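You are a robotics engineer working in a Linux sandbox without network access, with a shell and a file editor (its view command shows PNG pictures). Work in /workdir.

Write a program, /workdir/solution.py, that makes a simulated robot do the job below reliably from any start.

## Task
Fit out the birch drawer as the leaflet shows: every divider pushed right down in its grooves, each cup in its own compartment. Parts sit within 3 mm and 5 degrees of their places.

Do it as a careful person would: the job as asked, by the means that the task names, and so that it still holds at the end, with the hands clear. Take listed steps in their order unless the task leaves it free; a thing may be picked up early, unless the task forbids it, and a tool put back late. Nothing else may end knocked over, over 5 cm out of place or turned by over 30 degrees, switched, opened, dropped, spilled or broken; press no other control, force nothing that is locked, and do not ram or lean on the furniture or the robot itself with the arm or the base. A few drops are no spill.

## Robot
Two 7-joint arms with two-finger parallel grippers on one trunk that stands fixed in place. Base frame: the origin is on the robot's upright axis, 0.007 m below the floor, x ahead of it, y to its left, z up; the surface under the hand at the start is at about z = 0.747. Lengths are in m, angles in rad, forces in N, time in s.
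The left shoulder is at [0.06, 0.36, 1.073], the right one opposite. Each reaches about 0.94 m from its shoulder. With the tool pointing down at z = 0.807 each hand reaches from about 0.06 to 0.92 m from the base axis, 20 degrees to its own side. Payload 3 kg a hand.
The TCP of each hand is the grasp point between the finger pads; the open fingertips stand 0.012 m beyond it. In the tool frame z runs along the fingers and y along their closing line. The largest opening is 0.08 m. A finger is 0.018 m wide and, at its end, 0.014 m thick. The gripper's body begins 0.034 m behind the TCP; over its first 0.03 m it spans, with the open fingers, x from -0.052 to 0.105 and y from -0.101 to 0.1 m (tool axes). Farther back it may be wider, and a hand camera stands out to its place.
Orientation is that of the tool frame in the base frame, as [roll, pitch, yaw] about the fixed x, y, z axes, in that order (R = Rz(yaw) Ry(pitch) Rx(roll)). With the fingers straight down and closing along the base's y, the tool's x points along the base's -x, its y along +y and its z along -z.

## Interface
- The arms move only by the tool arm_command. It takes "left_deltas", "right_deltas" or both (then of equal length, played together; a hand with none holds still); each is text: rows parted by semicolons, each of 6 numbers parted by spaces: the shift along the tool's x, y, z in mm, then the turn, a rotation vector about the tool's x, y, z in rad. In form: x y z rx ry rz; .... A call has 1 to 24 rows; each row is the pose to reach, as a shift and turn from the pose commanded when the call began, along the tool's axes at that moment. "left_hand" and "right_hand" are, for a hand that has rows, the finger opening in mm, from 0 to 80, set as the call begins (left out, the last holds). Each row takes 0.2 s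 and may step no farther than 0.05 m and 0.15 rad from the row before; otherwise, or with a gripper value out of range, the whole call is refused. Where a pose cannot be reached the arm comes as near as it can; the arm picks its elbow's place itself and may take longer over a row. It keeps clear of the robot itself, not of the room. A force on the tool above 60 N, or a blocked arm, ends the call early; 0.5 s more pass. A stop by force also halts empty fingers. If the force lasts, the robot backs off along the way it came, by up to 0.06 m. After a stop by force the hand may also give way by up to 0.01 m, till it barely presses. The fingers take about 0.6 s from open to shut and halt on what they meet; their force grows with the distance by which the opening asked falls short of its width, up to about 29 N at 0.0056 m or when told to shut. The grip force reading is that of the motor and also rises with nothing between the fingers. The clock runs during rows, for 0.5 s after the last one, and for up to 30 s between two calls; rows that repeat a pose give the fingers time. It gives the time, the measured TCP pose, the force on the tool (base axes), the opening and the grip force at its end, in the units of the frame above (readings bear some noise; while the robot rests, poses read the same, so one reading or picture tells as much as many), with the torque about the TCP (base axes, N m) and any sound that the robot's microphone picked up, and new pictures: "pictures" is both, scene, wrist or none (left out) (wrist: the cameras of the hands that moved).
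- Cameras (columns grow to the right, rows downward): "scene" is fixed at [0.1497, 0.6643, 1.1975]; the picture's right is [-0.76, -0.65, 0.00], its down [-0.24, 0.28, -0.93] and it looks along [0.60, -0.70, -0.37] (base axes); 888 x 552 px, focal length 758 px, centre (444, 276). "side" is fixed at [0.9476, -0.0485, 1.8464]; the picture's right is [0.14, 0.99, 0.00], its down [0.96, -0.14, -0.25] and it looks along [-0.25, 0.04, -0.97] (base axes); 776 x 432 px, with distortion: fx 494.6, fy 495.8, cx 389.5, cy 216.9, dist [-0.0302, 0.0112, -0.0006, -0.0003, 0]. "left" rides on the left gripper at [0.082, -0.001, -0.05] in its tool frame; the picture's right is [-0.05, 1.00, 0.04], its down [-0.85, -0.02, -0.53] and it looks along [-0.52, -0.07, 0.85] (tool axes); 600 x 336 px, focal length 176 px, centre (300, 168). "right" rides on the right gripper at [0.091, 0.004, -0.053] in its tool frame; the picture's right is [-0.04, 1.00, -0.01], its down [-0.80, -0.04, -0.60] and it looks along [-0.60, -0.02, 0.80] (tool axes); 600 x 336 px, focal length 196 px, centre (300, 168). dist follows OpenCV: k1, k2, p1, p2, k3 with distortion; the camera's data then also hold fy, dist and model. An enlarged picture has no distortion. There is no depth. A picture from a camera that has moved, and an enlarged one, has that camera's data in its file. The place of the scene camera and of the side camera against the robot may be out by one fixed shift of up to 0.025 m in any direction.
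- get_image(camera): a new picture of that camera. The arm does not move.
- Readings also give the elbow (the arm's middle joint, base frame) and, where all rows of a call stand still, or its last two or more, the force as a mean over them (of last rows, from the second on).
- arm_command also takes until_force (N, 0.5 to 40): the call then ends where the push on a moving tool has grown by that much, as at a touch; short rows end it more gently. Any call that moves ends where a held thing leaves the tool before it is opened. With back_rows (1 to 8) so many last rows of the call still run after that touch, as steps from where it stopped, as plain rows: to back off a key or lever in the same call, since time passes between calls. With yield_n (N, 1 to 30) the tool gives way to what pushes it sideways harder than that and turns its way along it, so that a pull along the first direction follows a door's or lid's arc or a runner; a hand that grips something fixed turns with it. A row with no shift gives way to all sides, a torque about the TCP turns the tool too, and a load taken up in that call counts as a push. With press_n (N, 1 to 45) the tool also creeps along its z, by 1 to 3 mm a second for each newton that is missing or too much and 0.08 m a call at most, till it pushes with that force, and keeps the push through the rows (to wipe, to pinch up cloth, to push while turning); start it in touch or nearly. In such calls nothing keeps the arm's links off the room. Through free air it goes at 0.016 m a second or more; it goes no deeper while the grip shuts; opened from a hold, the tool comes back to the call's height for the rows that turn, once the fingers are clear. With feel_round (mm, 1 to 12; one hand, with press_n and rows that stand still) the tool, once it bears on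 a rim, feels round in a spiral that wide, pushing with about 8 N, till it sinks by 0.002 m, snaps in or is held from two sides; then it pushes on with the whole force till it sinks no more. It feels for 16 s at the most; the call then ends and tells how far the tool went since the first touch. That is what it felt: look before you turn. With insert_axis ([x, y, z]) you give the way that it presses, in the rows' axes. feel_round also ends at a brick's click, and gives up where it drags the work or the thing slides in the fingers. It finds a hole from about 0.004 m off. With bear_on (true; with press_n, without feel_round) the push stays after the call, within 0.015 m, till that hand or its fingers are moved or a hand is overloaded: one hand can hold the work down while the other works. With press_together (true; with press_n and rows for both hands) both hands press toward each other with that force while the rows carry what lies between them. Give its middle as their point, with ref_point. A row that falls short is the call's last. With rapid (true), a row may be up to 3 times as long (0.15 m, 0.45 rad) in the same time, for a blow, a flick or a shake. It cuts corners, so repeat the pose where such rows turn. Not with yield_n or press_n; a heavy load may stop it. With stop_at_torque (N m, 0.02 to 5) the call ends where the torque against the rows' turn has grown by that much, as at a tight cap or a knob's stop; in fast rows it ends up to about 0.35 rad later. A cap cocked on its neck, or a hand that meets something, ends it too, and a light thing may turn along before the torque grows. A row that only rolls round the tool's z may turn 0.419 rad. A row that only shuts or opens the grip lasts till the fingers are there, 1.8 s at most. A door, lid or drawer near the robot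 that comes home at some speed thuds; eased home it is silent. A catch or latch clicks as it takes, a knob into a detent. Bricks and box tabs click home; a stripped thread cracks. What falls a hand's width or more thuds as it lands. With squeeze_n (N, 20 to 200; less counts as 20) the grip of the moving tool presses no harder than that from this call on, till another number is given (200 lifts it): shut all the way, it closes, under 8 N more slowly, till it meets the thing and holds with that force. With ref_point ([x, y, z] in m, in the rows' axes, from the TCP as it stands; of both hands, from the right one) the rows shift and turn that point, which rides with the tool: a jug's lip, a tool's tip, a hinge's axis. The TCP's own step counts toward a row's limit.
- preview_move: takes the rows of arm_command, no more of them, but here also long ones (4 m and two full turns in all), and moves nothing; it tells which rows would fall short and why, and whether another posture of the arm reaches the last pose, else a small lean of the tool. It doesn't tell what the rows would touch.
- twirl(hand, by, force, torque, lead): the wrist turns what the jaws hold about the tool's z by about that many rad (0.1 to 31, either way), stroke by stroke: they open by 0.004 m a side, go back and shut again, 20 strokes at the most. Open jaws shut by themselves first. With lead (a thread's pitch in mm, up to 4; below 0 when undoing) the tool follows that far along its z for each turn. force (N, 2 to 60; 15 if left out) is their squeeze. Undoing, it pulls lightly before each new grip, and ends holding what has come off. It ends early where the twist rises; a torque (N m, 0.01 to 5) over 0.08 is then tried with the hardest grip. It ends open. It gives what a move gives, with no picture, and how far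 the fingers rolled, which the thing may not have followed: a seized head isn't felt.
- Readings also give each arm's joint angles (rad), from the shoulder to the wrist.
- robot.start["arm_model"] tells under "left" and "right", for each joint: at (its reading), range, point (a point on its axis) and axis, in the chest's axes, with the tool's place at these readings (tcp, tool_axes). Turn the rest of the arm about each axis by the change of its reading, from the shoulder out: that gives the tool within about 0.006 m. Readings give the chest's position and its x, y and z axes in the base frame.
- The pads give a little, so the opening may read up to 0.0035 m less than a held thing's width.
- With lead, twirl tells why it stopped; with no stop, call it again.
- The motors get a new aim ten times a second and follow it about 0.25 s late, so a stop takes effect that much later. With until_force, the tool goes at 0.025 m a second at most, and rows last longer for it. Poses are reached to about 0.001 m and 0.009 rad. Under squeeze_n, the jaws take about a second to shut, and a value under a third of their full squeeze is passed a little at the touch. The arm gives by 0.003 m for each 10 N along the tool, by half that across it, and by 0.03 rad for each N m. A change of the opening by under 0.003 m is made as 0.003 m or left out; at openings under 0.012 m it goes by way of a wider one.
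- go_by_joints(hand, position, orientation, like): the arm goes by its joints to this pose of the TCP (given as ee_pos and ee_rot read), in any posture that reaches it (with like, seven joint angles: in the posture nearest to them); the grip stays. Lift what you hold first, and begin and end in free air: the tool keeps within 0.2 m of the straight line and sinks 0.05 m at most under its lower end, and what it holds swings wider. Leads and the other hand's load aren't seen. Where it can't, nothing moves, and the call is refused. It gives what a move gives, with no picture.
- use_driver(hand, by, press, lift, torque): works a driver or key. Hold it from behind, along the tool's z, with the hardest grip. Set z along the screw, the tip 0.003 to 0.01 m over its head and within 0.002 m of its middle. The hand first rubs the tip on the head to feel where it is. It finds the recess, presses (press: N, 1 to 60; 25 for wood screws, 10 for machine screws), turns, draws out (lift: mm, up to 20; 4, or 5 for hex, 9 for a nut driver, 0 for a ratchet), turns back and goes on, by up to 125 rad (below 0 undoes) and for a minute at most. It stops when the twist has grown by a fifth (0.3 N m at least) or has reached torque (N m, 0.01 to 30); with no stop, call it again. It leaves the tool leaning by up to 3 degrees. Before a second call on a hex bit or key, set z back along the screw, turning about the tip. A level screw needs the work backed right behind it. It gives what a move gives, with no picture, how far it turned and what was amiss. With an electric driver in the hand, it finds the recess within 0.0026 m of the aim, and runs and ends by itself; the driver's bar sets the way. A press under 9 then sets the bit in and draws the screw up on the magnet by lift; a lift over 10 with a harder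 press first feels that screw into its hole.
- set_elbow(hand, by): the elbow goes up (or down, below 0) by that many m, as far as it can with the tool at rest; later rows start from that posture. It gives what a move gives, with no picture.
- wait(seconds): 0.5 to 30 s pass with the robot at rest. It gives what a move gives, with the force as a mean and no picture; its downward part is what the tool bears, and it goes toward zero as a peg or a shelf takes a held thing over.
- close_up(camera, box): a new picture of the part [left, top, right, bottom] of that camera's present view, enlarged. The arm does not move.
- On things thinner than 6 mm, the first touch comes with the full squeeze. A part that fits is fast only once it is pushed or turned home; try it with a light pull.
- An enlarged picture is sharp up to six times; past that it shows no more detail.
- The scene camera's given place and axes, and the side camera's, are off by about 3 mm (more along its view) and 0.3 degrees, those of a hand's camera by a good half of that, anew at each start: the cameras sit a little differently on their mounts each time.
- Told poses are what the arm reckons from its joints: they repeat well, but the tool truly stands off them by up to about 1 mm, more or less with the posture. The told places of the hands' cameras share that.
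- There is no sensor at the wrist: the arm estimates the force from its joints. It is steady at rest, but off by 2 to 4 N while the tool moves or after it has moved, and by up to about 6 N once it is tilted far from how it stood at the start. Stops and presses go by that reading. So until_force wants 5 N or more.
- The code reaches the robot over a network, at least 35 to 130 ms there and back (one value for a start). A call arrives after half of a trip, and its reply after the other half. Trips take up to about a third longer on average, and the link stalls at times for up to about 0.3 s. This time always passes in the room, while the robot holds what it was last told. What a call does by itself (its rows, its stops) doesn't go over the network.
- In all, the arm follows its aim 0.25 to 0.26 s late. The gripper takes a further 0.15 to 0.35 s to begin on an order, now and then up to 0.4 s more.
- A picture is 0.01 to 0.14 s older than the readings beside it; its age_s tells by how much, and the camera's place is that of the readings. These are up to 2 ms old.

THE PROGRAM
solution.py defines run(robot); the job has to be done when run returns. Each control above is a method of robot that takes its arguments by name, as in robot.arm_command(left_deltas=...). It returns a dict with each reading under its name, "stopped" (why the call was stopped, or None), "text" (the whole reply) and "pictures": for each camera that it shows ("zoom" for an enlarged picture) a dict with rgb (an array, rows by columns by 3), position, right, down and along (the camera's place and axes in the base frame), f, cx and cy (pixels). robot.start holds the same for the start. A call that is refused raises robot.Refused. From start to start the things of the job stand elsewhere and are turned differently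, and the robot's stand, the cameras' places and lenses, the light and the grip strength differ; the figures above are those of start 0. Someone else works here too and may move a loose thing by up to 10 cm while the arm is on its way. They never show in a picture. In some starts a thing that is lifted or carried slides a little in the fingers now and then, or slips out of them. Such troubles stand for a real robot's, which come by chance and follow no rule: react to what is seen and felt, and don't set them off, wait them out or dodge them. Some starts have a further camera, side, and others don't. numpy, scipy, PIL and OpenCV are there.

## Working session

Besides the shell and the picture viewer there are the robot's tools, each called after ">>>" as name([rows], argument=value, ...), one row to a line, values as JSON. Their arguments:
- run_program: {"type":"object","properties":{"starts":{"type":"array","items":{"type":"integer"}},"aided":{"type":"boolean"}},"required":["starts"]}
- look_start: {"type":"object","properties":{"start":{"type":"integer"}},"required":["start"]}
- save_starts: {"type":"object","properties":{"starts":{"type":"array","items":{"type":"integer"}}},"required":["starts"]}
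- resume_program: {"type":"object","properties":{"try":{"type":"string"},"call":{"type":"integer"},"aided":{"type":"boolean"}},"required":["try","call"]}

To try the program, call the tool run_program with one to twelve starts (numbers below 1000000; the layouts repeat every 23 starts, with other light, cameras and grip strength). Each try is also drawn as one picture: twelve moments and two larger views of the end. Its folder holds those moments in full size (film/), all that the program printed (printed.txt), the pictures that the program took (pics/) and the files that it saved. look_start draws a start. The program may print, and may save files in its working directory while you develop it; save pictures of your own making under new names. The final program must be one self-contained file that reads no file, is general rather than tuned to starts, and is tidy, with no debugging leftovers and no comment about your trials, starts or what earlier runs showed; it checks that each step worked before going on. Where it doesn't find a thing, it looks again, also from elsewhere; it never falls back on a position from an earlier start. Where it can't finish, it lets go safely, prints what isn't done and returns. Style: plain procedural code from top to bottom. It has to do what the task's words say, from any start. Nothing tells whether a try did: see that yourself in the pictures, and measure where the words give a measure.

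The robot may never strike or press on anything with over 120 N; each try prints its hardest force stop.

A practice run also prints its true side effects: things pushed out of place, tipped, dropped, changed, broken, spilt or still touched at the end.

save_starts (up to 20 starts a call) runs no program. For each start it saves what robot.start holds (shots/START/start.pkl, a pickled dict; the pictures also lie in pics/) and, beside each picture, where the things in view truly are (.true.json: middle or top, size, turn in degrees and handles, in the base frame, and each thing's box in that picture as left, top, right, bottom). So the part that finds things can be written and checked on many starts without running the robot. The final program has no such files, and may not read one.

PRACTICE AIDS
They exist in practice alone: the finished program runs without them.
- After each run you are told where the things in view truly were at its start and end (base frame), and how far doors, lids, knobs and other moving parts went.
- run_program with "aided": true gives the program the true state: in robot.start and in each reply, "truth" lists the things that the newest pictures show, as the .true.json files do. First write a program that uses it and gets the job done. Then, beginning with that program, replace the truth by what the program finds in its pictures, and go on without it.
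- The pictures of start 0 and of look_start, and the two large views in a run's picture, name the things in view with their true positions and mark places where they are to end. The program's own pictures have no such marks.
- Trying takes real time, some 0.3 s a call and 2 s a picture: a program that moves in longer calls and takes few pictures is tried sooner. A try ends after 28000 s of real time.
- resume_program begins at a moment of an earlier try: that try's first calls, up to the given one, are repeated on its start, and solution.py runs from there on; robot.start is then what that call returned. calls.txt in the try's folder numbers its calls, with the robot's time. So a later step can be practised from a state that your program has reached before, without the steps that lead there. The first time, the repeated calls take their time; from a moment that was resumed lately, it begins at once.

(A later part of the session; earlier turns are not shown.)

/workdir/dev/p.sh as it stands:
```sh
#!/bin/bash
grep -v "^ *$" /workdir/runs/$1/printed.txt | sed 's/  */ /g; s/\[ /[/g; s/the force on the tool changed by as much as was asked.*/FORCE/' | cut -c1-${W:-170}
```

```bash
cd /workdir; ls; wc -l src/*.py dev/*.py dev/*.sh; cat dev/q.sh; cat dev/ev.sh; cat dev/rb.sh; cat dev/build.sh
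```

```text
dev
old
pics
runs
shots
solution.py
src
start0
    54 src/00_head.py
   195 src/10_motion.py
   332 src/20_vision.py
   314 src/30_look.py
   223 src/40_plan.py
   502 src/50_work.py
    15 src/80_setup.py
    37 dev/base.py
    59 dev/bundle.py
    60 dev/debug.py
     8 dev/depths.py
    29 dev/drops.py
     9 dev/fallen.py
    15 dev/first.py
    17 dev/fk.py
     5 dev/jt.py
    35 dev/lib.py
    13 dev/mont.py
    18 dev/plantest.py
    52 dev/probe1.py
    11 dev/probe11.py
    46 dev/probe2.py
    19 dev/probe3.py
    18 dev/probe4.py
    41 dev/probe5.py
    15 dev/probe6.py
    20 dev/probe7.py
    19 dev/probe8.py
    19 dev/probe9.py
    33 dev/rec.py
    28 dev/rec2.py
    16 dev/rec3.py
     5 dev/show.py
    12 dev/showfound.py
     9 dev/spans.py
     7 dev/state.py
     5 dev/sub.py
    14 dev/t1.py
    13 dev/t10.py
    14 dev/t11.py
    15 dev/t12.py
    14 dev/t13.py
     7 dev/t14.py
    12 dev/t15.py
    16 dev/t16.py
     6 dev/t17.py
     7 dev/t18.py
     9 dev/t19.py
    17 dev/t2.py
    18 dev/t20.py
    17 dev/t21.py
     9 dev/t22.py
     9 dev/t23.py
    11 dev/t24.py
     7 dev/t25.py
    15 dev/t26.py
    19 dev/t27.py
    14 dev/t28.py
    10 dev/t29.py
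    27 dev/t3.py
    12 dev/t30.py
    20 dev/t4.py
    42 dev/t5.py
    19 dev/t6.py
    15 dev/t7.py
    14 dev/t8.py
    37 dev/t9.py
     7 dev/tr.py
    17 dev/util.py
     2 dev/build.sh
     2 dev/ev.sh
     2 dev/p.sh
     2 dev/q.sh
    16 dev/rb.sh
  2822 total
#!/bin/bash
W=${W:-200} /workdir/dev/p.sh $1 | grep -v -E "\] (found (gr|sh|cup|rail).* 0 (\[.*\]|None)$|elbow|colours|register|part|seat|A |B |D |D2|drawer|depth|follow)|REPLY None hardest" | sed 's/the commanded pose is now the measured one//g; s/ | stopped in.*//'
#!/bin/bash
for r in /workdir/runs/$1_*; do n=$(basename $r); echo "== $n"; W=${W:-150} /workdir/dev/p.sh $n | grep -v -E "FORCE|REPLY None hardest" | grep -E "\] (STUCK|MISSED|REPLY|pull|DONE)|looking again|may not|Error|Traceback|Not done" | sed 's/the commanded pose is now the measured one//; s/out of reach, approached as far as the arm can//' | head -${N:-14}; done
#!/bin/bash
# rb.sh RUN CALL probe : build with the state saved at that call's view
cd /workdir && python3 - "$1" "$2" <<'P'
import sys,pickle,base64
d=pickle.load(open('/workdir/runs/%s/data.pkl'%sys.argv[1],'rb'))
v=[v for v in d['views'] if v['call']<=int(sys.argv[2])][-1]; print('state from',v['call'],v['by'])
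open('/workdir/dev/state.py','w').write('''
import base64
STATE=%r
def restore(robot):
    S.update(pickle.loads(base64.b64decode(STATE))); S.update(robot=Spy(robot), reading=robot.start); DBG['calls']=%s
    for h in HANDS:
        if norm(gap(S['aim'][h], tool(h))[0]) > 0.005: S['aim'][h], S['trust'][h] = tool(h), 0
'''%(base64.b64encode(pickle.dumps(v['state'])),sys.argv[2]))
P
cat dev/state.py $3 > /tmp/probe.py; dev/build.sh /tmp/probe.py
#!/bin/bash
cd /workdir && cat src/*.py dev/debug.py ${1:-dev/probe3.py} > solution.py && python3 -m pyflakes solution.py 2>/dev/null; python3 -c "import ast;ast.parse(open('/workdir/solution.py').read())"
```

```bash
cd /workdir; cat src/00_head.py src/10_motion.py
```

```text
from itertools import permutations

import cv2
import numpy as np
from numpy.linalg import inv, norm
from scipy.spatial import ConvexHull
from scipy.spatial.transform import Rotation

UP = np.array([0.0, 0.0, 1.0])
HANDS = ('left', 'right')

# The arms.
UPPER_ARM, FOREARM, FOREARM_KINK, WRIST_BACK, WRIST_OUT = 0.327, 0.393, 0.21, 0.207, 0.088
STRETCH = 0.716
ARM_STIFFNESS, HARDEST_PUSH = 3300, 56
ROLL_MIDDLE, ROLL_SPAN = {'left': -0.785, 'right': 0.785}, 2.75

# About how high the work lies; the true height is measured.
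TABLE = 0.747

# Nothing is put down nearer to the robot than this.
NEAREST = 0.34

# The kit at its nominal size; the real size is this times a measured scale.
DRAWER_DEPTH, DRAWER_WIDTH, DRAWER_HEIGHT, WALL, FLOOR = 0.264, 0.404, 0.061, 0.012, 0.006
THICK, HEIGHT = 0.010, 0.045
GROOVE_WIDTH, GROOVE_DEPTH = 0.0116, 0.0035
LENGTH = {'rail': 0.385, 'grooved': 0.167, 'short': 0.073}
COLUMN, ROW = 0.078, 0.040
RAIL_X, GROOVED_X, BACK_X = 0.047, -0.039, 0.086
RACK_FLOOR, RACK_TOP = 0.006, 0.016
CUP_RADIUS, CUP_WALL, CUP_HEIGHT = 0.029, 0.0032, 0.062
LEAFLET_WIDTH, LEAFLET_HEIGHT, LEAFLET_FOOT, LEAFLET_LEAN = 0.42, 0.307, 0.005, np.pi / 6

# How much wider than a thing the fingers open to take it and to let it go.
TAKING_PLAY = {'rail': 0.010, 'grooved': 0.016, 'short': 0.014, 'cup': 0.018}
LEAVING_PLAY = {'rail': 0.012, 'grooved': 0.012, 'short': 0.010, 'cup': 0.012}

# Where a board can be taken, counted from its middle.
GRIP_OFFSETS = {'rail': (0, 0.022, 0.058, 0.078, 0.098, 0.136, 0.158, 0.18), 'grooved': (0.02, 0.058), 'short': (0, 0.012, 0.022)}

COUNT = {'rail': 1, 'grooved': 4, 'short': 7, 'cup': 3}
BLUENESS = {'red cup': -0.36, 'white cup': -0.03, 'blue cup': 0.24}

S = {}


class Setback(Exception):
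    """A step went wrong and can be tried again after a fresh look."""


class Stuck(Exception):
    """The job cannot go on."""


# ---------------------------------------------------------------- poses

def turn(vector):
    return Rotation.from_rotvec(vector).as_matrix()


def pose(position, axes=np.eye(3)):
    T = np.zeros(np.shape(position)[:-1] + (4, 4))
    T[..., :3, :3], T[..., :3, 3], T[..., 3, 3] = axes, position, 1
    return T


def upright(x, y, z, yaw):
    return pose([x, y, z], turn(UP * yaw))


def carry(T, points):
    return np.asarray(points, float) @ T[:3, :3].T + T[:3, 3]


def shifted(T, shift):
    return pose(T[:3, 3] + shift, T[:3, :3])


def at_height(T, z):
    return shifted(T, UP * (z - T[2, 3]))


def yaw_of(T):
    return np.arctan2(T[1, 0], T[0, 0])


def wrap(angle, period=2 * np.pi):
    return (angle + period / 2) % period - period / 2


def gap(A, B):
    """Shift and turn that lead from pose A to pose B, in A's axes."""
    D = inv(A) @ B
    return D[:3, 3], Rotation.from_matrix(D[:3, :3]).as_rotvec()


def between(A, B, share):
    shift, spin = gap(A, B)
    return A @ pose(shift * share, turn(spin * share))


def tool_axes(yaw, pitch=0.0, roll=0.0):
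    """Fingers down, the camera facing along yaw; a positive pitch lifts the camera."""
    angles = np.stack(np.broadcast_arrays(yaw, roll, pitch), -1)
    return Rotation.from_euler('ZXY', angles).as_matrix() * [-1, 1, -1]


# ---------------------------------------------------------------- arms

def other(hand):
    return HANDS[hand == 'left']


def side_of(hand):
    return 1 if hand == 'left' else -1


def posture(hand, T):
    """For a tool pose, or a stack of them: the way from shoulder to wrist, its length, and the last joint's roll."""
    z = T[..., :3, 2]
    arm = T[..., :3, 3] - WRIST_BACK * z - S['shoulder'][hand]
    inward = (arm * z).sum(-1, keepdims=True) * z - arm
    inward /= norm(inward, axis=-1, keepdims=True)
    arm += WRIST_OUT * inward
    roll = np.arctan2((inward * T[..., :3, 1]).sum(-1), (inward * T[..., :3, 0]).sum(-1))
    return arm, norm(arm, axis=-1), wrap(roll - ROLL_MIDDLE[hand]) + ROLL_MIDDLE[hand]


def bend(hand, T):
    """The sine of the angle by which the tool points under the line of the forearm."""
    arm, distance, _ = posture(hand, T)
    corner = np.arccos(np.minimum((distance ** 2 + FOREARM ** 2 - UPPER_ARM ** 2) / (2 * distance * FOREARM), 1))
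    dip = corner + FOREARM_KINK - np.arcsin(arm[..., 2] / distance)
    outward = (T[..., :2, 2] * arm[..., :2]).sum(-1) / norm(arm[..., :2], axis=-1)
    return -outward * np.sin(dip) - T[..., 2, 2] * np.cos(dip)


def reaches(hand, T, stretch=STRETCH):
    arm, distance, roll = posture(hand, T)
    raised = (arm[..., 2] + S['shoulder'][hand][2] > S['table'] + 0.14) & (T[..., 2, 2] < -0.35)
    return (0.26 < distance) & (distance < stretch) & (abs(roll - ROLL_MIDDLE[hand]) < ROLL_SPAN) & raised


def tool(hand):
    reading = S['reading']
    return pose(reading[hand + '_ee_pos'], Rotation.from_euler('xyz', reading[hand + '_ee_rot']).as_matrix())


def opening(hand):
    return S['reading'][hand + '_grip_width']


def load(hand):
    return S['reading'][hand + '_force'][2]


def send(hand, poses, width=None, touching=False, **options):
    """One call with a row for each pose. True if all rows ran."""
    aim = S['aim'][hand]
    rows = []
    for T in poses:
        shift, spin = gap(aim, T)
        rows.append(' '.join('%.5f' % v for v in np.r_[shift * 1000, spin]))
    if width is not None:
        options[hand + '_hand'] = float(np.clip(width * 1000, 0, 80))
    options[hand + '_deltas'] = '; '.join(rows)
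    reading = S['reading'] = S['robot'].arm_command(**options)
    whole = reading['stopped'] is None and 'out of reach' not in reading['text']
    if not whole or 'press_n' in options:
        S['aim'][hand], S['trust'][hand] = tool(hand), 0
    elif touching:
        S['aim'][hand] = poses[-1]
    else:
        # The commanded pose is not told: it is averaged from where the free arm comes to rest.
        astray = norm(gap(poses[-1], tool(hand))[0]) > 0.004
        S['trust'][hand] = 1 if astray else min(S['trust'][hand] + 1, 5)
        S['aim'][hand] = between(poses[-1], tool(hand), 1 / S['trust'][hand])
    return whole


def move(hand, *waypoints, step=0.045, rest=0, **options):
    """Straight lines through the waypoints, then `rest` rows at rest. True if it got there."""
    poses = [S['aim'][hand]]
    for T in waypoints:
        start = poses[-1]
        shift, spin = gap(start, T)
        count = max(1, int(np.ceil(max(norm(shift) / step, norm(spin) / 0.125))))
        poses += [between(start, T, (i + 1) / count) for i in range(count)]
    poses = poses[1:] + poses[-1:] * rest
    for first in range(0, len(poses), 24):
        if not send(hand, poses[first:first + 24], **options):
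            return False
    return True


def twisted(hand):
    return abs(S['reading'][hand + '_joint angles'][2]) > 0.75


def straighten(hand, height):
    """Move by move the elbow drifts out, where there may be a wall, and the upper arm twists.
    This undoes both, the twist only in free air at that height. False if the arm was stopped."""
    x, y, _ = posture(hand, tool(hand))[0]
    if abs((S['reading'][hand + '_elbow'] - S['shoulder'][hand]) @ [-y, x, 0]) > 0.06 * np.hypot(x, y):
        S['reading'] = S['robot'].set_elbow(hand=hand, by=0.2)
    if not twisted(hand):
        return True
    if S['aim'][hand][2, 3] < height - 0.002 and not move(hand, at_height(S['aim'][hand], height)):
        return False
    reading = S['reading']
    joints = reading[hand + '_joint angles']
    like = [float(-side_of(hand) * np.arctan2(y, x)), float(joints[1] * np.cos(joints[2])), 0, *joints[3:]]
    try:
        S['reading'] = S['robot'].go_by_joints(hand=hand, position=reading[hand + '_ee_pos'], orientation=reading[hand + '_ee_rot'], like=like)
    except S['robot'].Refused:
        log('UNTWIST REFUSED', joints)
        return True
    log('   untwist', hand, np.array(joints), np.array(S['reading'][hand + '_joint angles']), mm(S['aim'][hand], tool(hand)))
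    S['aim'][hand], S['trust'][hand] = tool(hand), 0
    return S['reading']['stopped'] is None


def travel(hand, goal, height, rest=0, width=None):
    """Up to the height, across with the wrist turning the way its joint allows, and down to the goal."""
    start = S['aim'][hand]
    ends = [at_height(T, max(T[2, 3], height)) for T in (start, goal)]
    yaws, leans = [], []
    for T in ends:
        lean = Rotation.align_vectors([T[:3, 2]], [-UP])[0]
        yaw = yaw_of(pose(np.zeros(3), -lean.as_matrix().T @ T[:3, :3]))
        dx, dy, _ = T[:3, 3] - S['shoulder'][hand]
        unwound = np.arctan2(dy, dx) + posture(hand, T)[2]
        yaws.append(unwound + wrap(yaw - unwound))
        leans.append(lean.as_rotvec())
    sweep = np.hypot(yaws[1] - yaws[0], norm(leans[1] - leans[0]))
    count = max(1, int(np.ceil(max(norm(ends[1][:3, 3] - ends[0][:3, 3]) / 0.044, sweep / 0.115))))
    waypoints = ends[:1] if start[2, 3] < height - 0.002 else []
    for share in np.linspace(0, 1, count + 1)[1:]:
        position, yaw, lean = ((1 - share) * a + share * b for a, b in ([T[:3, 3] for T in ends], yaws, leans))
        waypoints.append(pose(position, turn(lean) @ tool_axes(yaw)))
    while straighten(hand, height):
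        leg = 3 if twisted(hand) else 8
        if len(waypoints) < leg + 4:
            return move(hand, *waypoints, goal, rest=rest, width=width)
        if not move(hand, *waypoints[:leg], width=width, touching=True):
            break
        del waypoints[:leg]
    return False
```

```bash
cd /workdir; cat src/20_vision.py
```

```text
# ---------------------------------------------------------------- shapes

def grooved_line(start, end, grooves):
    """Corners from start to end, with grooves cut to the left at these distances from the middle."""
    start, end = np.array(start), np.array(end)
    along = (end - start) / norm(end - start)
    deep = np.array([-along[1], along[0]]) * GROOVE_DEPTH
    corners = [start]
    for at in sorted(grooves):
        near, far = ((start + end) / 2 + along * (at + side * GROOVE_WIDTH / 2) for side in (-1, 1))
        corners += [near, near + deep, far + deep, far]
    return corners


def ring(corners, z):
    points = np.c_[corners, np.full(len(corners), z)]
    return np.stack([points, np.roll(points, -1, 0)], 1)


def prism(corners, bottom, top):
    low, high = ring(corners, bottom), ring(corners, top)
    return np.concatenate([high, low, np.stack([low[:, 0], high[:, 0]], 1)])


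def rectangle(x, y):
    return np.array([[-x, -y], [x, -y], [x, y], [-x, y]])


def make_shapes():
    """Edges, solid boxes and the edges of the hull of each kind of thing, about the middle of its underside."""
    columns, rows = COLUMN * np.array([-1.5, -0.5, 0.5, 1.5]), ROW * np.array([-1, 0, 1])
    shapes = {}
    for kind, grooves in (('rail', columns), ('grooved', rows), ('short', np.zeros(0))):
        x, y = LENGTH[kind] / 2, THICK / 2
        corners = grooved_line([-x, -y], [x, -y], grooves) + [[x, -y]] + grooved_line([x, y], [-x, y], grooves) + [[-x, y]]
        starts, ends = np.r_[-x, grooves + GROOVE_WIDTH / 2], np.r_[grooves - GROOVE_WIDTH / 2, x]
        boxes = [[[a, -y, 0], [b, y, HEIGHT]] for a, b in zip(starts, ends)]
        boxes.append([[-x, GROOVE_DEPTH - y, 0], [x, y - GROOVE_DEPTH, HEIGHT]])
        shapes[kind] = {'edges': prism(corners, 0, HEIGHT), 'boxes': np.array(boxes), 'hull': prism(rectangle(x, y), 0, HEIGHT)}

    a, b, top = DRAWER_DEPTH / 2, DRAWER_WIDTH / 2, DRAWER_HEIGHT
    x, y = a - WALL, b - WALL
    sides = np.r_[GROOVED_X + rows, RAIL_X]
    inner = (grooved_line([-x, -y], [-x, y], columns) + grooved_line([-x, y], [x, y], sides)
             + grooved_line([x, y], [x, -y], columns) + grooved_line([x, -y], [-x, -y], -sides))
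    boxes = [[[-a, -b, 0], [a, b, FLOOR]]]
    for side in (-1, 1):
        boxes.append([[side * (x + GROOVE_DEPTH), -b, 0], [side * a, b, top]])
        boxes.append([[-a, side * (y + GROOVE_DEPTH), 0], [a, side * b, top]])
        for u, v in zip(np.r_[-b, columns + GROOVE_WIDTH / 2], np.r_[columns - GROOVE_WIDTH / 2, b]):
            boxes.append([[side * x, u, 0], [side * a, v, top]])
        for u, v in zip(np.r_[-a, sides + GROOVE_WIDTH / 2], np.r_[sides - GROOVE_WIDTH / 2, a]):
            boxes.append([[u, side * y, 0], [v, side * b, top]])
    outer = prism(rectangle(a, b), 0, top)
    shapes['drawer'] = {'edges': np.concatenate([outer, prism(inner, FLOOR, top)]), 'boxes': np.sort(boxes, 1)}

    angles = np.linspace(0, 2 * np.pi, 48, endpoint=False)
    circle = np.c_[np.cos(angles), np.sin(angles)]
    rings = ((CUP_RADIUS, CUP_HEIGHT), (CUP_RADIUS - CUP_WALL, CUP_HEIGHT), (CUP_RADIUS - 0.0006, 0.0006))
    shapes['cup'] = {'edges': np.concatenate([ring(circle * radius, z) for radius, z in rings]),
                     'boxes': np.array([[[-u, -v, 0], [u, v, CUP_HEIGHT]] for u, v in circle[2:11:2] * CUP_RADIUS]),
                     'hull': prism(circle[::3] * CUP_RADIUS, 0, CUP_HEIGHT)}

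    y, z = LEAFLET_WIDTH / 2, LEAFLET_HEIGHT
    shapes['leaflet'] = {'edges': np.roll(ring([[-y, 0], [y, 0], [y, z], [-y, z]], 0), 1, 2), 'boxes': np.array([[[0, -y, 0], [0.1, y, z]]])}
    return shapes


SHAPES = make_shapes()


def shape(kind, scale=None):
    scale = 1 if kind == 'leaflet' else scale or S['scale']
    return SHAPES[kind]['edges'] * scale, SHAPES[kind]['boxes'] * scale


def along_edges(edges, counts):
    """So many evenly spread points on each edge, and the edge's direction at each."""
    index = np.repeat(np.arange(len(edges)), counts)
    share = (np.arange(len(index)) - np.repeat(np.cumsum(counts) - counts, counts) + 0.5) / counts[index]
    run = (edges[:, 1] - edges[:, 0])[index]
    return edges[index, 0] + run * share[:, None], run / norm(run, axis=1, keepdims=True)


def finger_boxes(width):
    parts = ((0, 0.0145, -0.007, 0.0105), (0.005, 0.021, -0.017, -0.008), (0.011, 0.027, -0.035, -0.017))
    return np.sort([[[-0.0095, side * (width / 2 + inner), back], [0.0095, side * (width / 2 + outer), front]]
                    for side in (-1, 1) for inner, outer, back, front in parts], 1)


def hand_boxes(width):
    """Boxes round all that the hand hides from its camera, in the tool's axes."""
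    body = [[[-0.022, -0.102, -0.11], [0.022, 0.102, -0.034]], [[-0.052, -0.018, -0.08], [-0.022, 0.018, -0.034]]]
    return np.concatenate([body, finger_boxes(width) + [[-0.001], [0.001]]])


# ---------------------------------------------------------------- pictures

def eye_of(picture):
    axes = Rotation.from_matrix(np.c_[picture['right'], picture['down'], picture['along']]).as_matrix()
    return pose(picture['position'], axes)


def project(view, points):
    """Pixel places of points, counted so that the first pixel's middle is 0."""
    local = carry(inv(view['eye']), points)
    return local[..., :2] / np.maximum(local[..., 2:], 1e-4) * view['f'] + view['centre'] - 0.5


def in_frame(view, pixels, margin=0):
    return ((pixels > margin) & (pixels < np.array(view['image'].shape[1::-1]) - 1 - margin)).all(-1)


def read_pixels(image, pixels):
    flat = np.clip(pixels, -10, 10000).astype(np.float32).reshape(len(pixels), -1, 2)
    values = cv2.remap(image, flat, None, cv2.INTER_LINEAR, borderMode=cv2.BORDER_REPLICATE)
    return values.reshape(pixels.shape[:-1] + image.shape[2:])


def solid(thing):
    return thing['T'], shape(thing['kind'])[1]


def free_sight(view, points, solids):
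    """The share of the way to each point that is clear of the camera's own hand and the solids."""
    share = np.ones(len(points))
    for T, boxes in list(solids) + view['blinds']:
        eye = carry(inv(T), view['eye'][:3, 3])
        rays, met = carry(inv(T), points) - eye + 1e-12, np.arange(len(points))
        for group in (np.array([[boxes[:, 0].min(0), boxes[:, 1].max(0)]]), boxes):
            low, high = ((bound - eye).T[..., None] / rays[met].T[:, None] for bound in (group[:, 0] + 0.0001, group[:, 1] - 0.0001))
            enter, leave = np.minimum(low, high).max(0), np.maximum(low, high).min(0)
            first = np.where((enter < leave) & (leave > 0), enter, 1).min(0)
            met, first = met[first < 1], first[first < 1]
        share[met] = np.minimum(share[met], first)
    return share


def hidden(view, points, solids):
    return free_sight(view, points, solids) < 1


def depth_map(view, solids):
    """For every fourth pixel: how deep, up to a metre, the view is free."""
    v, u = np.mgrid[:view['image'].shape[0]:4, :view['image'].shape[1]:4] + 2
    rays = np.c_[(np.c_[u.ravel(), v.ravel()] - view['centre']) / view['f'], np.ones(u.size)]
    return free_sight(view, carry(view['eye'], rays), solids).reshape(u.shape)


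def edge_field(image, blur=0.8):
    """Edges as doubled directions (cos, sin), nearly 1 long on the crest of any clear edge."""
    image = cv2.GaussianBlur(image, (0, 0), blur)
    gx, gy = (cv2.Scharr(image, cv2.CV_32F, *order) / 32 for order in ((1, 0), (0, 1)))
    field = np.dstack([(gx * gx - gy * gy).sum(2), (2 * gx * gy).sum(2)])
    power = norm(field, axis=2) + 1e-9
    strength = np.sqrt(power)
    crest = cv2.dilate(strength, np.ones((3, 3), np.uint8))
    weight = (strength / crest) ** 2 * strength / (strength + 2.5)
    return (field * (weight / power)[..., None]).astype(np.float32)


def doubled(directions):
    """Doubled direction of the normal to lines with these directions."""
    angle = 2 * np.arctan2(directions[..., 1], directions[..., 0])
    return -np.stack([np.cos(angle), np.sin(angle)], -1)


def detect(views, outline, z, centre, half, yaws, pitch, count=1, solids=()):
    """Best places (score, x, y, yaw) for a level outline at height z, within `half` of the centre."""
    radius = int(norm(outline[..., :2], axis=2).max() / pitch) + 2
    xs, ys = (c + pitch * np.arange(-int(h / pitch) - radius, int(h / pitch) + radius + 1) for c, h in zip(centre, half))
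    grid = np.dstack(np.broadcast_arrays(xs[None], ys[:, None], z))
    total, number = 0, 0.2
    for view in views:
        pixels, rays = project(view, grid), view['eye'][:3, 3] - grid
        coarse = grid[::3, ::3]
        seen = in_frame(view, pixels[::3, ::3], 4)
        seen[seen] = ~hidden(view, coarse[seen], solids)
        weight = (cv2.resize(seen.astype(np.float32), grid.shape[1::-1]) > 0.9) * (rays[..., 2] / norm(rays, axis=2)) ** 4
        shrink = pitch * view['f'] / rays[0, 0, 2]
        image = cv2.GaussianBlur(view['image'], (0, 0), 0.3 * shrink) if shrink > 1.3 else view['image']
        total += edge_field(read_pixels(image, pixels), 0.6) * (weight * read_pixels(view['unclaimed'], pixels))[..., None]
        number += weight
    field = (total / number[..., None]).astype(np.float32)

    lengths = norm(outline[:, 1] - outline[:, 0], axis=1)
    counts = np.ceil(lengths / (0.25 * pitch)).astype(int)
    points, directions = along_edges(outline, counts)
    weights = np.repeat(lengths / counts, counts)
    lengthwise = np.abs(directions[:, 0]) > 0.707
    best, best_yaw = np.zeros((2, len(ys) - 2 * radius, len(xs) - 2 * radius))
    for yaw in yaws:
        R = turn(UP * yaw)
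        cells = np.rint(points @ R.T / pitch).astype(int) + radius
        score = 1
        for group in (lengthwise, ~lengthwise):
            kernel = np.zeros((2 * radius + 1, 2 * radius + 1, 2), np.float32)
            marks = doubled(directions[group] @ R.T) * (weights[group] / weights[group].sum())[:, None]
            np.add.at(kernel, (cells[group, 1], cells[group, 0]), marks)
            score = score * np.maximum(cv2.matchTemplate(field, kernel, cv2.TM_CCORR) + 0.02, 0)
        best_yaw[score > best] = yaw
        best = np.maximum(best, score)
    rows, columns = np.nonzero(best == cv2.dilate(best, np.ones((5, 5), np.uint8)))
    order = np.argsort(-best[rows, columns])[:count]
    return [(np.sqrt(best[r, c]), xs[c + radius], ys[r + radius], best_yaw[r, c]) for r, c in zip(rows[order], columns[order])]


def visible_marks(view, edges, T, solids, spacing=4.0):
    """Points and directions, a few pixels apart, on those edges of a thing at T that the view shows."""
    lengths = norm(edges[:, 1] - edges[:, 0], axis=1)
    nearest = norm(carry(T, edges.mean(1)) - view['eye'][:3, 3], axis=1)
    counts = np.clip(lengths * view['f'] / nearest / spacing + 0.3, 1, 250).astype(int)
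    points, directions = along_edges(edges, counts)
    pixels = project(view, carry(T, points))
    stride = norm(project(view, carry(T, points + directions * np.repeat(lengths / np.maximum(counts, 1), counts)[:, None])) - pixels, axis=1)
    keep = in_frame(view, pixels, 4) & (np.diff(np.floor(np.cumsum(np.minimum(stride / spacing, 1))), prepend=0) > 0)
    keep[keep] = ~hidden(view, carry(T, points[keep]), solids)
    return points[keep], directions[keep]


def find_edges(view, points, directions, reach):
    """For points on edges: how far off, in pixels, the picture has edges, how strong they are,
    and by how many pixels each point's edge moves with the point."""
    pixels = project(view, points)
    tangent = project(view, points + 1e-4 * directions) - pixels
    tangent /= norm(tangent, axis=1, keepdims=True) + 1e-12
    normal = tangent[:, ::-1] * [-1, 1]
    slope = np.stack([((project(view, points + 1e-5 * axis) - pixels) * normal).sum(1) / 1e-5 for axis in np.eye(3)], 1)
    steps = np.arange(-reach - 1.5, reach + 1.6, 0.5)
    spots = pixels[:, None, None] + steps[:, None, None] * normal[:, None, None] + np.array([[-1.2], [0], [1.2]]) * tangent[:, None, None]
    profile = read_pixels(view['smooth'], spots).mean(2)
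    rise = norm(profile[:, 2:] - profile[:, :-2], axis=2)
    before, here, after = rise[:, :-2], rise[:, 1:-1], rise[:, 2:]
    crest = (here > before) & (here >= after) & (here > 2.0)
    offsets = steps[2:-2] + 0.25 * (after - before) / np.maximum(2 * here - before - after, 1e-6)
    return np.where(crest, offsets, 0), np.where(crest, here, 0), slope


def fit_edges(views, edges, boxes, T, give, reach=3.0, solids=()):
    """Moves a shape from T till its edges lie on those in the views. `give` tells how far it may
    shift and turn along its own axes, and grow. Gives pose, growth and the share of edges found."""
    give = np.array(give, float) + 1e-9
    moved, growth, share = np.zeros(7), 1.0, 0.0
    for width in (reach, max(0.6 * reach, 1.5), 1.5, 1.0):
        offsets, strengths, slopes = [], [], []
        for view in views:
            points, directions = visible_marks(view, edges * growth, T, list(solids) + [(T, boxes * growth)])
            if len(points):
                offset, strength, slope = find_edges(view, carry(T, points), directions @ T[:3, :3].T, np.ceil(2 * width))
                slope = slope @ T[:3, :3]
                offsets.append(offset)
                strengths.append(strength)
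                slopes.append(np.c_[slope, np.cross(points, slope), (points * slope).sum(1)])
        if sum(map(len, offsets)) < 12:
            return T, growth, 0.0
        offsets, strengths, J = np.vstack(offsets), np.vstack(strengths), np.vstack(slopes) * give
        trust = strengths / (strengths + 6)
        step, each = np.zeros(7), np.arange(len(J))
        for _ in range(5):
            misses = offsets - (J @ step)[:, None]
            merit = trust / (1 + (misses / width) ** 2) ** 2
            pick = merit.argmax(1)
            weight = merit[each, pick] * 4 / width ** 2
            step = np.linalg.solve(J.T @ (J * weight[:, None]) + np.eye(7), J.T @ (weight * offsets[each, pick]) - moved)
        moved += step
        T = T @ pose((step * give)[:3], turn((step * give)[3:6]))
        growth *= 1 + step[6] * give[6]
        share = ((np.abs(misses) < 0.9) & (strengths > 2.5)).any(1).mean()
    return T, growth, share


def agreement(view, T, points, directions, shifts=0):
    """For each mark of a thing at T: nearly 1 where the view has an edge that runs its way."""
    tangents = project(view, carry(T, points + 1e-4 * directions)) - project(view, carry(T, points))
    return (read_pixels(view['field'], project(view, carry(T, points + shifts))) * doubled(tangents)).sum(-1)


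def best_shift(views, edges, boxes, T, shifts, solids=()):
    """The score and the pose, among T shifted along its own axes, whose edges lie best on those in the views."""
    total, count = np.zeros(len(shifts)), 1e-9
    for view in views:
        points, directions = visible_marks(view, edges, T, list(solids) + [(T, boxes)], spacing=8.0)
        if len(points):
            total, count = total + agreement(view, T, points, directions, shifts[:, None]).sum(1), count + len(points)
    return total.max() / count, T @ pose(shifts[total.argmax()])


def softened(view, blur):
    return dict(view, field=cv2.GaussianBlur(view['field'], (0, 0), blur))


def silhouette_scores(views, hull, poses):
    """For each of many poses of a hull: how well its silhouette lies on the edges in the views."""
    count = len(hull) // 3
    sides, ups = np.cross(hull[:count, 1] - hull[:count, 0], UP), np.tile(UP, (count, 1))
    faces = np.stack([np.r_[sides, sides, sides], np.r_[ups, -ups, np.roll(sides, 1, 0)]], 1)
    counts = np.clip(norm(hull[:, 1] - hull[:, 0], axis=1) / 0.009, 1, 12).astype(int)
    (points, directions), faces = along_edges(hull, counts), np.repeat(faces, counts, 0)
    total, number = 0, 10
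    for view in views:
        eyes = np.einsum('pji,pj->pi', poses[:, :3, :3], view['eye'][:3, 3] - poses[:, :3, 3])
        facing = np.inner(eyes, faces) > (faces * points[:, None]).sum(2)
        which, mark = np.nonzero(facing[..., 0] != facing[..., 1])
        pairs = np.stack([points, points + 1e-4 * directions], 1)[mark] @ poses[which, :3, :3].swapaxes(1, 2) + poses[which, None, :3, 3]
        pixels = project(view, pairs)
        seen = in_frame(view, pixels[:, 0])
        u, v = np.rint(pixels[seen, 0]).astype(int).T
        clear = carry(inv(view['eye']), pairs[seen, 0])[:, 2] < view['depth'][v // 4, u // 4] + 0.003
        agreeing = (view['field'][v, u] * doubled(pixels[seen, 1] - pixels[seen, 0])).sum(1)
        bins = 2 * which[seen] + (abs(directions[mark[seen], 0]) > 0.707)
        total, number = total + np.bincount(bins, agreeing * clear, 2 * len(poses)), number + np.bincount(bins, clear, 2 * len(poses))
    return np.sqrt(np.maximum(total / number + 0.03, 0).reshape(-1, 2).prod(1))


def tumble(views, hull, T, random):
    """A random search about T, from coarse to fine, for the best silhouette. Gives score and pose."""
    middle, best = pose(hull.mean((0, 1))), T[None]
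    turning = np.minimum(0.02 / norm((hull[:, 0] - middle[:3, 3])[:, None] * (1 - np.eye(3)), axis=2).max(0), 0.6)
    for spread in (1, 0.7, 0.5, 0.35, 0.25, 0.15, 0.1, 0.05):
        shifts, spins = random.normal(0, spread, (2, 400, 3))
        poses = best[np.arange(400) % len(best)] @ middle @ pose(shifts * 0.009, turn(spins * turning)) @ inv(middle)
        poses[:, 2, 3] = np.maximum(poses[:, 2, 3], S['table'] - (poses[:, 2, :3] @ hull[:, 0].T).min(1))
        scores = silhouette_scores([view['soft'][int(spread < 0.3)] for view in views], hull, poses)
        best = poses[np.argsort(-scores)[:10]]
    return scores.max(), best[0]


def lattice(halves, step):
    axes = [np.arange(-round(half / step), round(half / step) + 1) * step for half in halves]
    return np.stack(np.meshgrid(*axes), -1).reshape(-1, 3)
```

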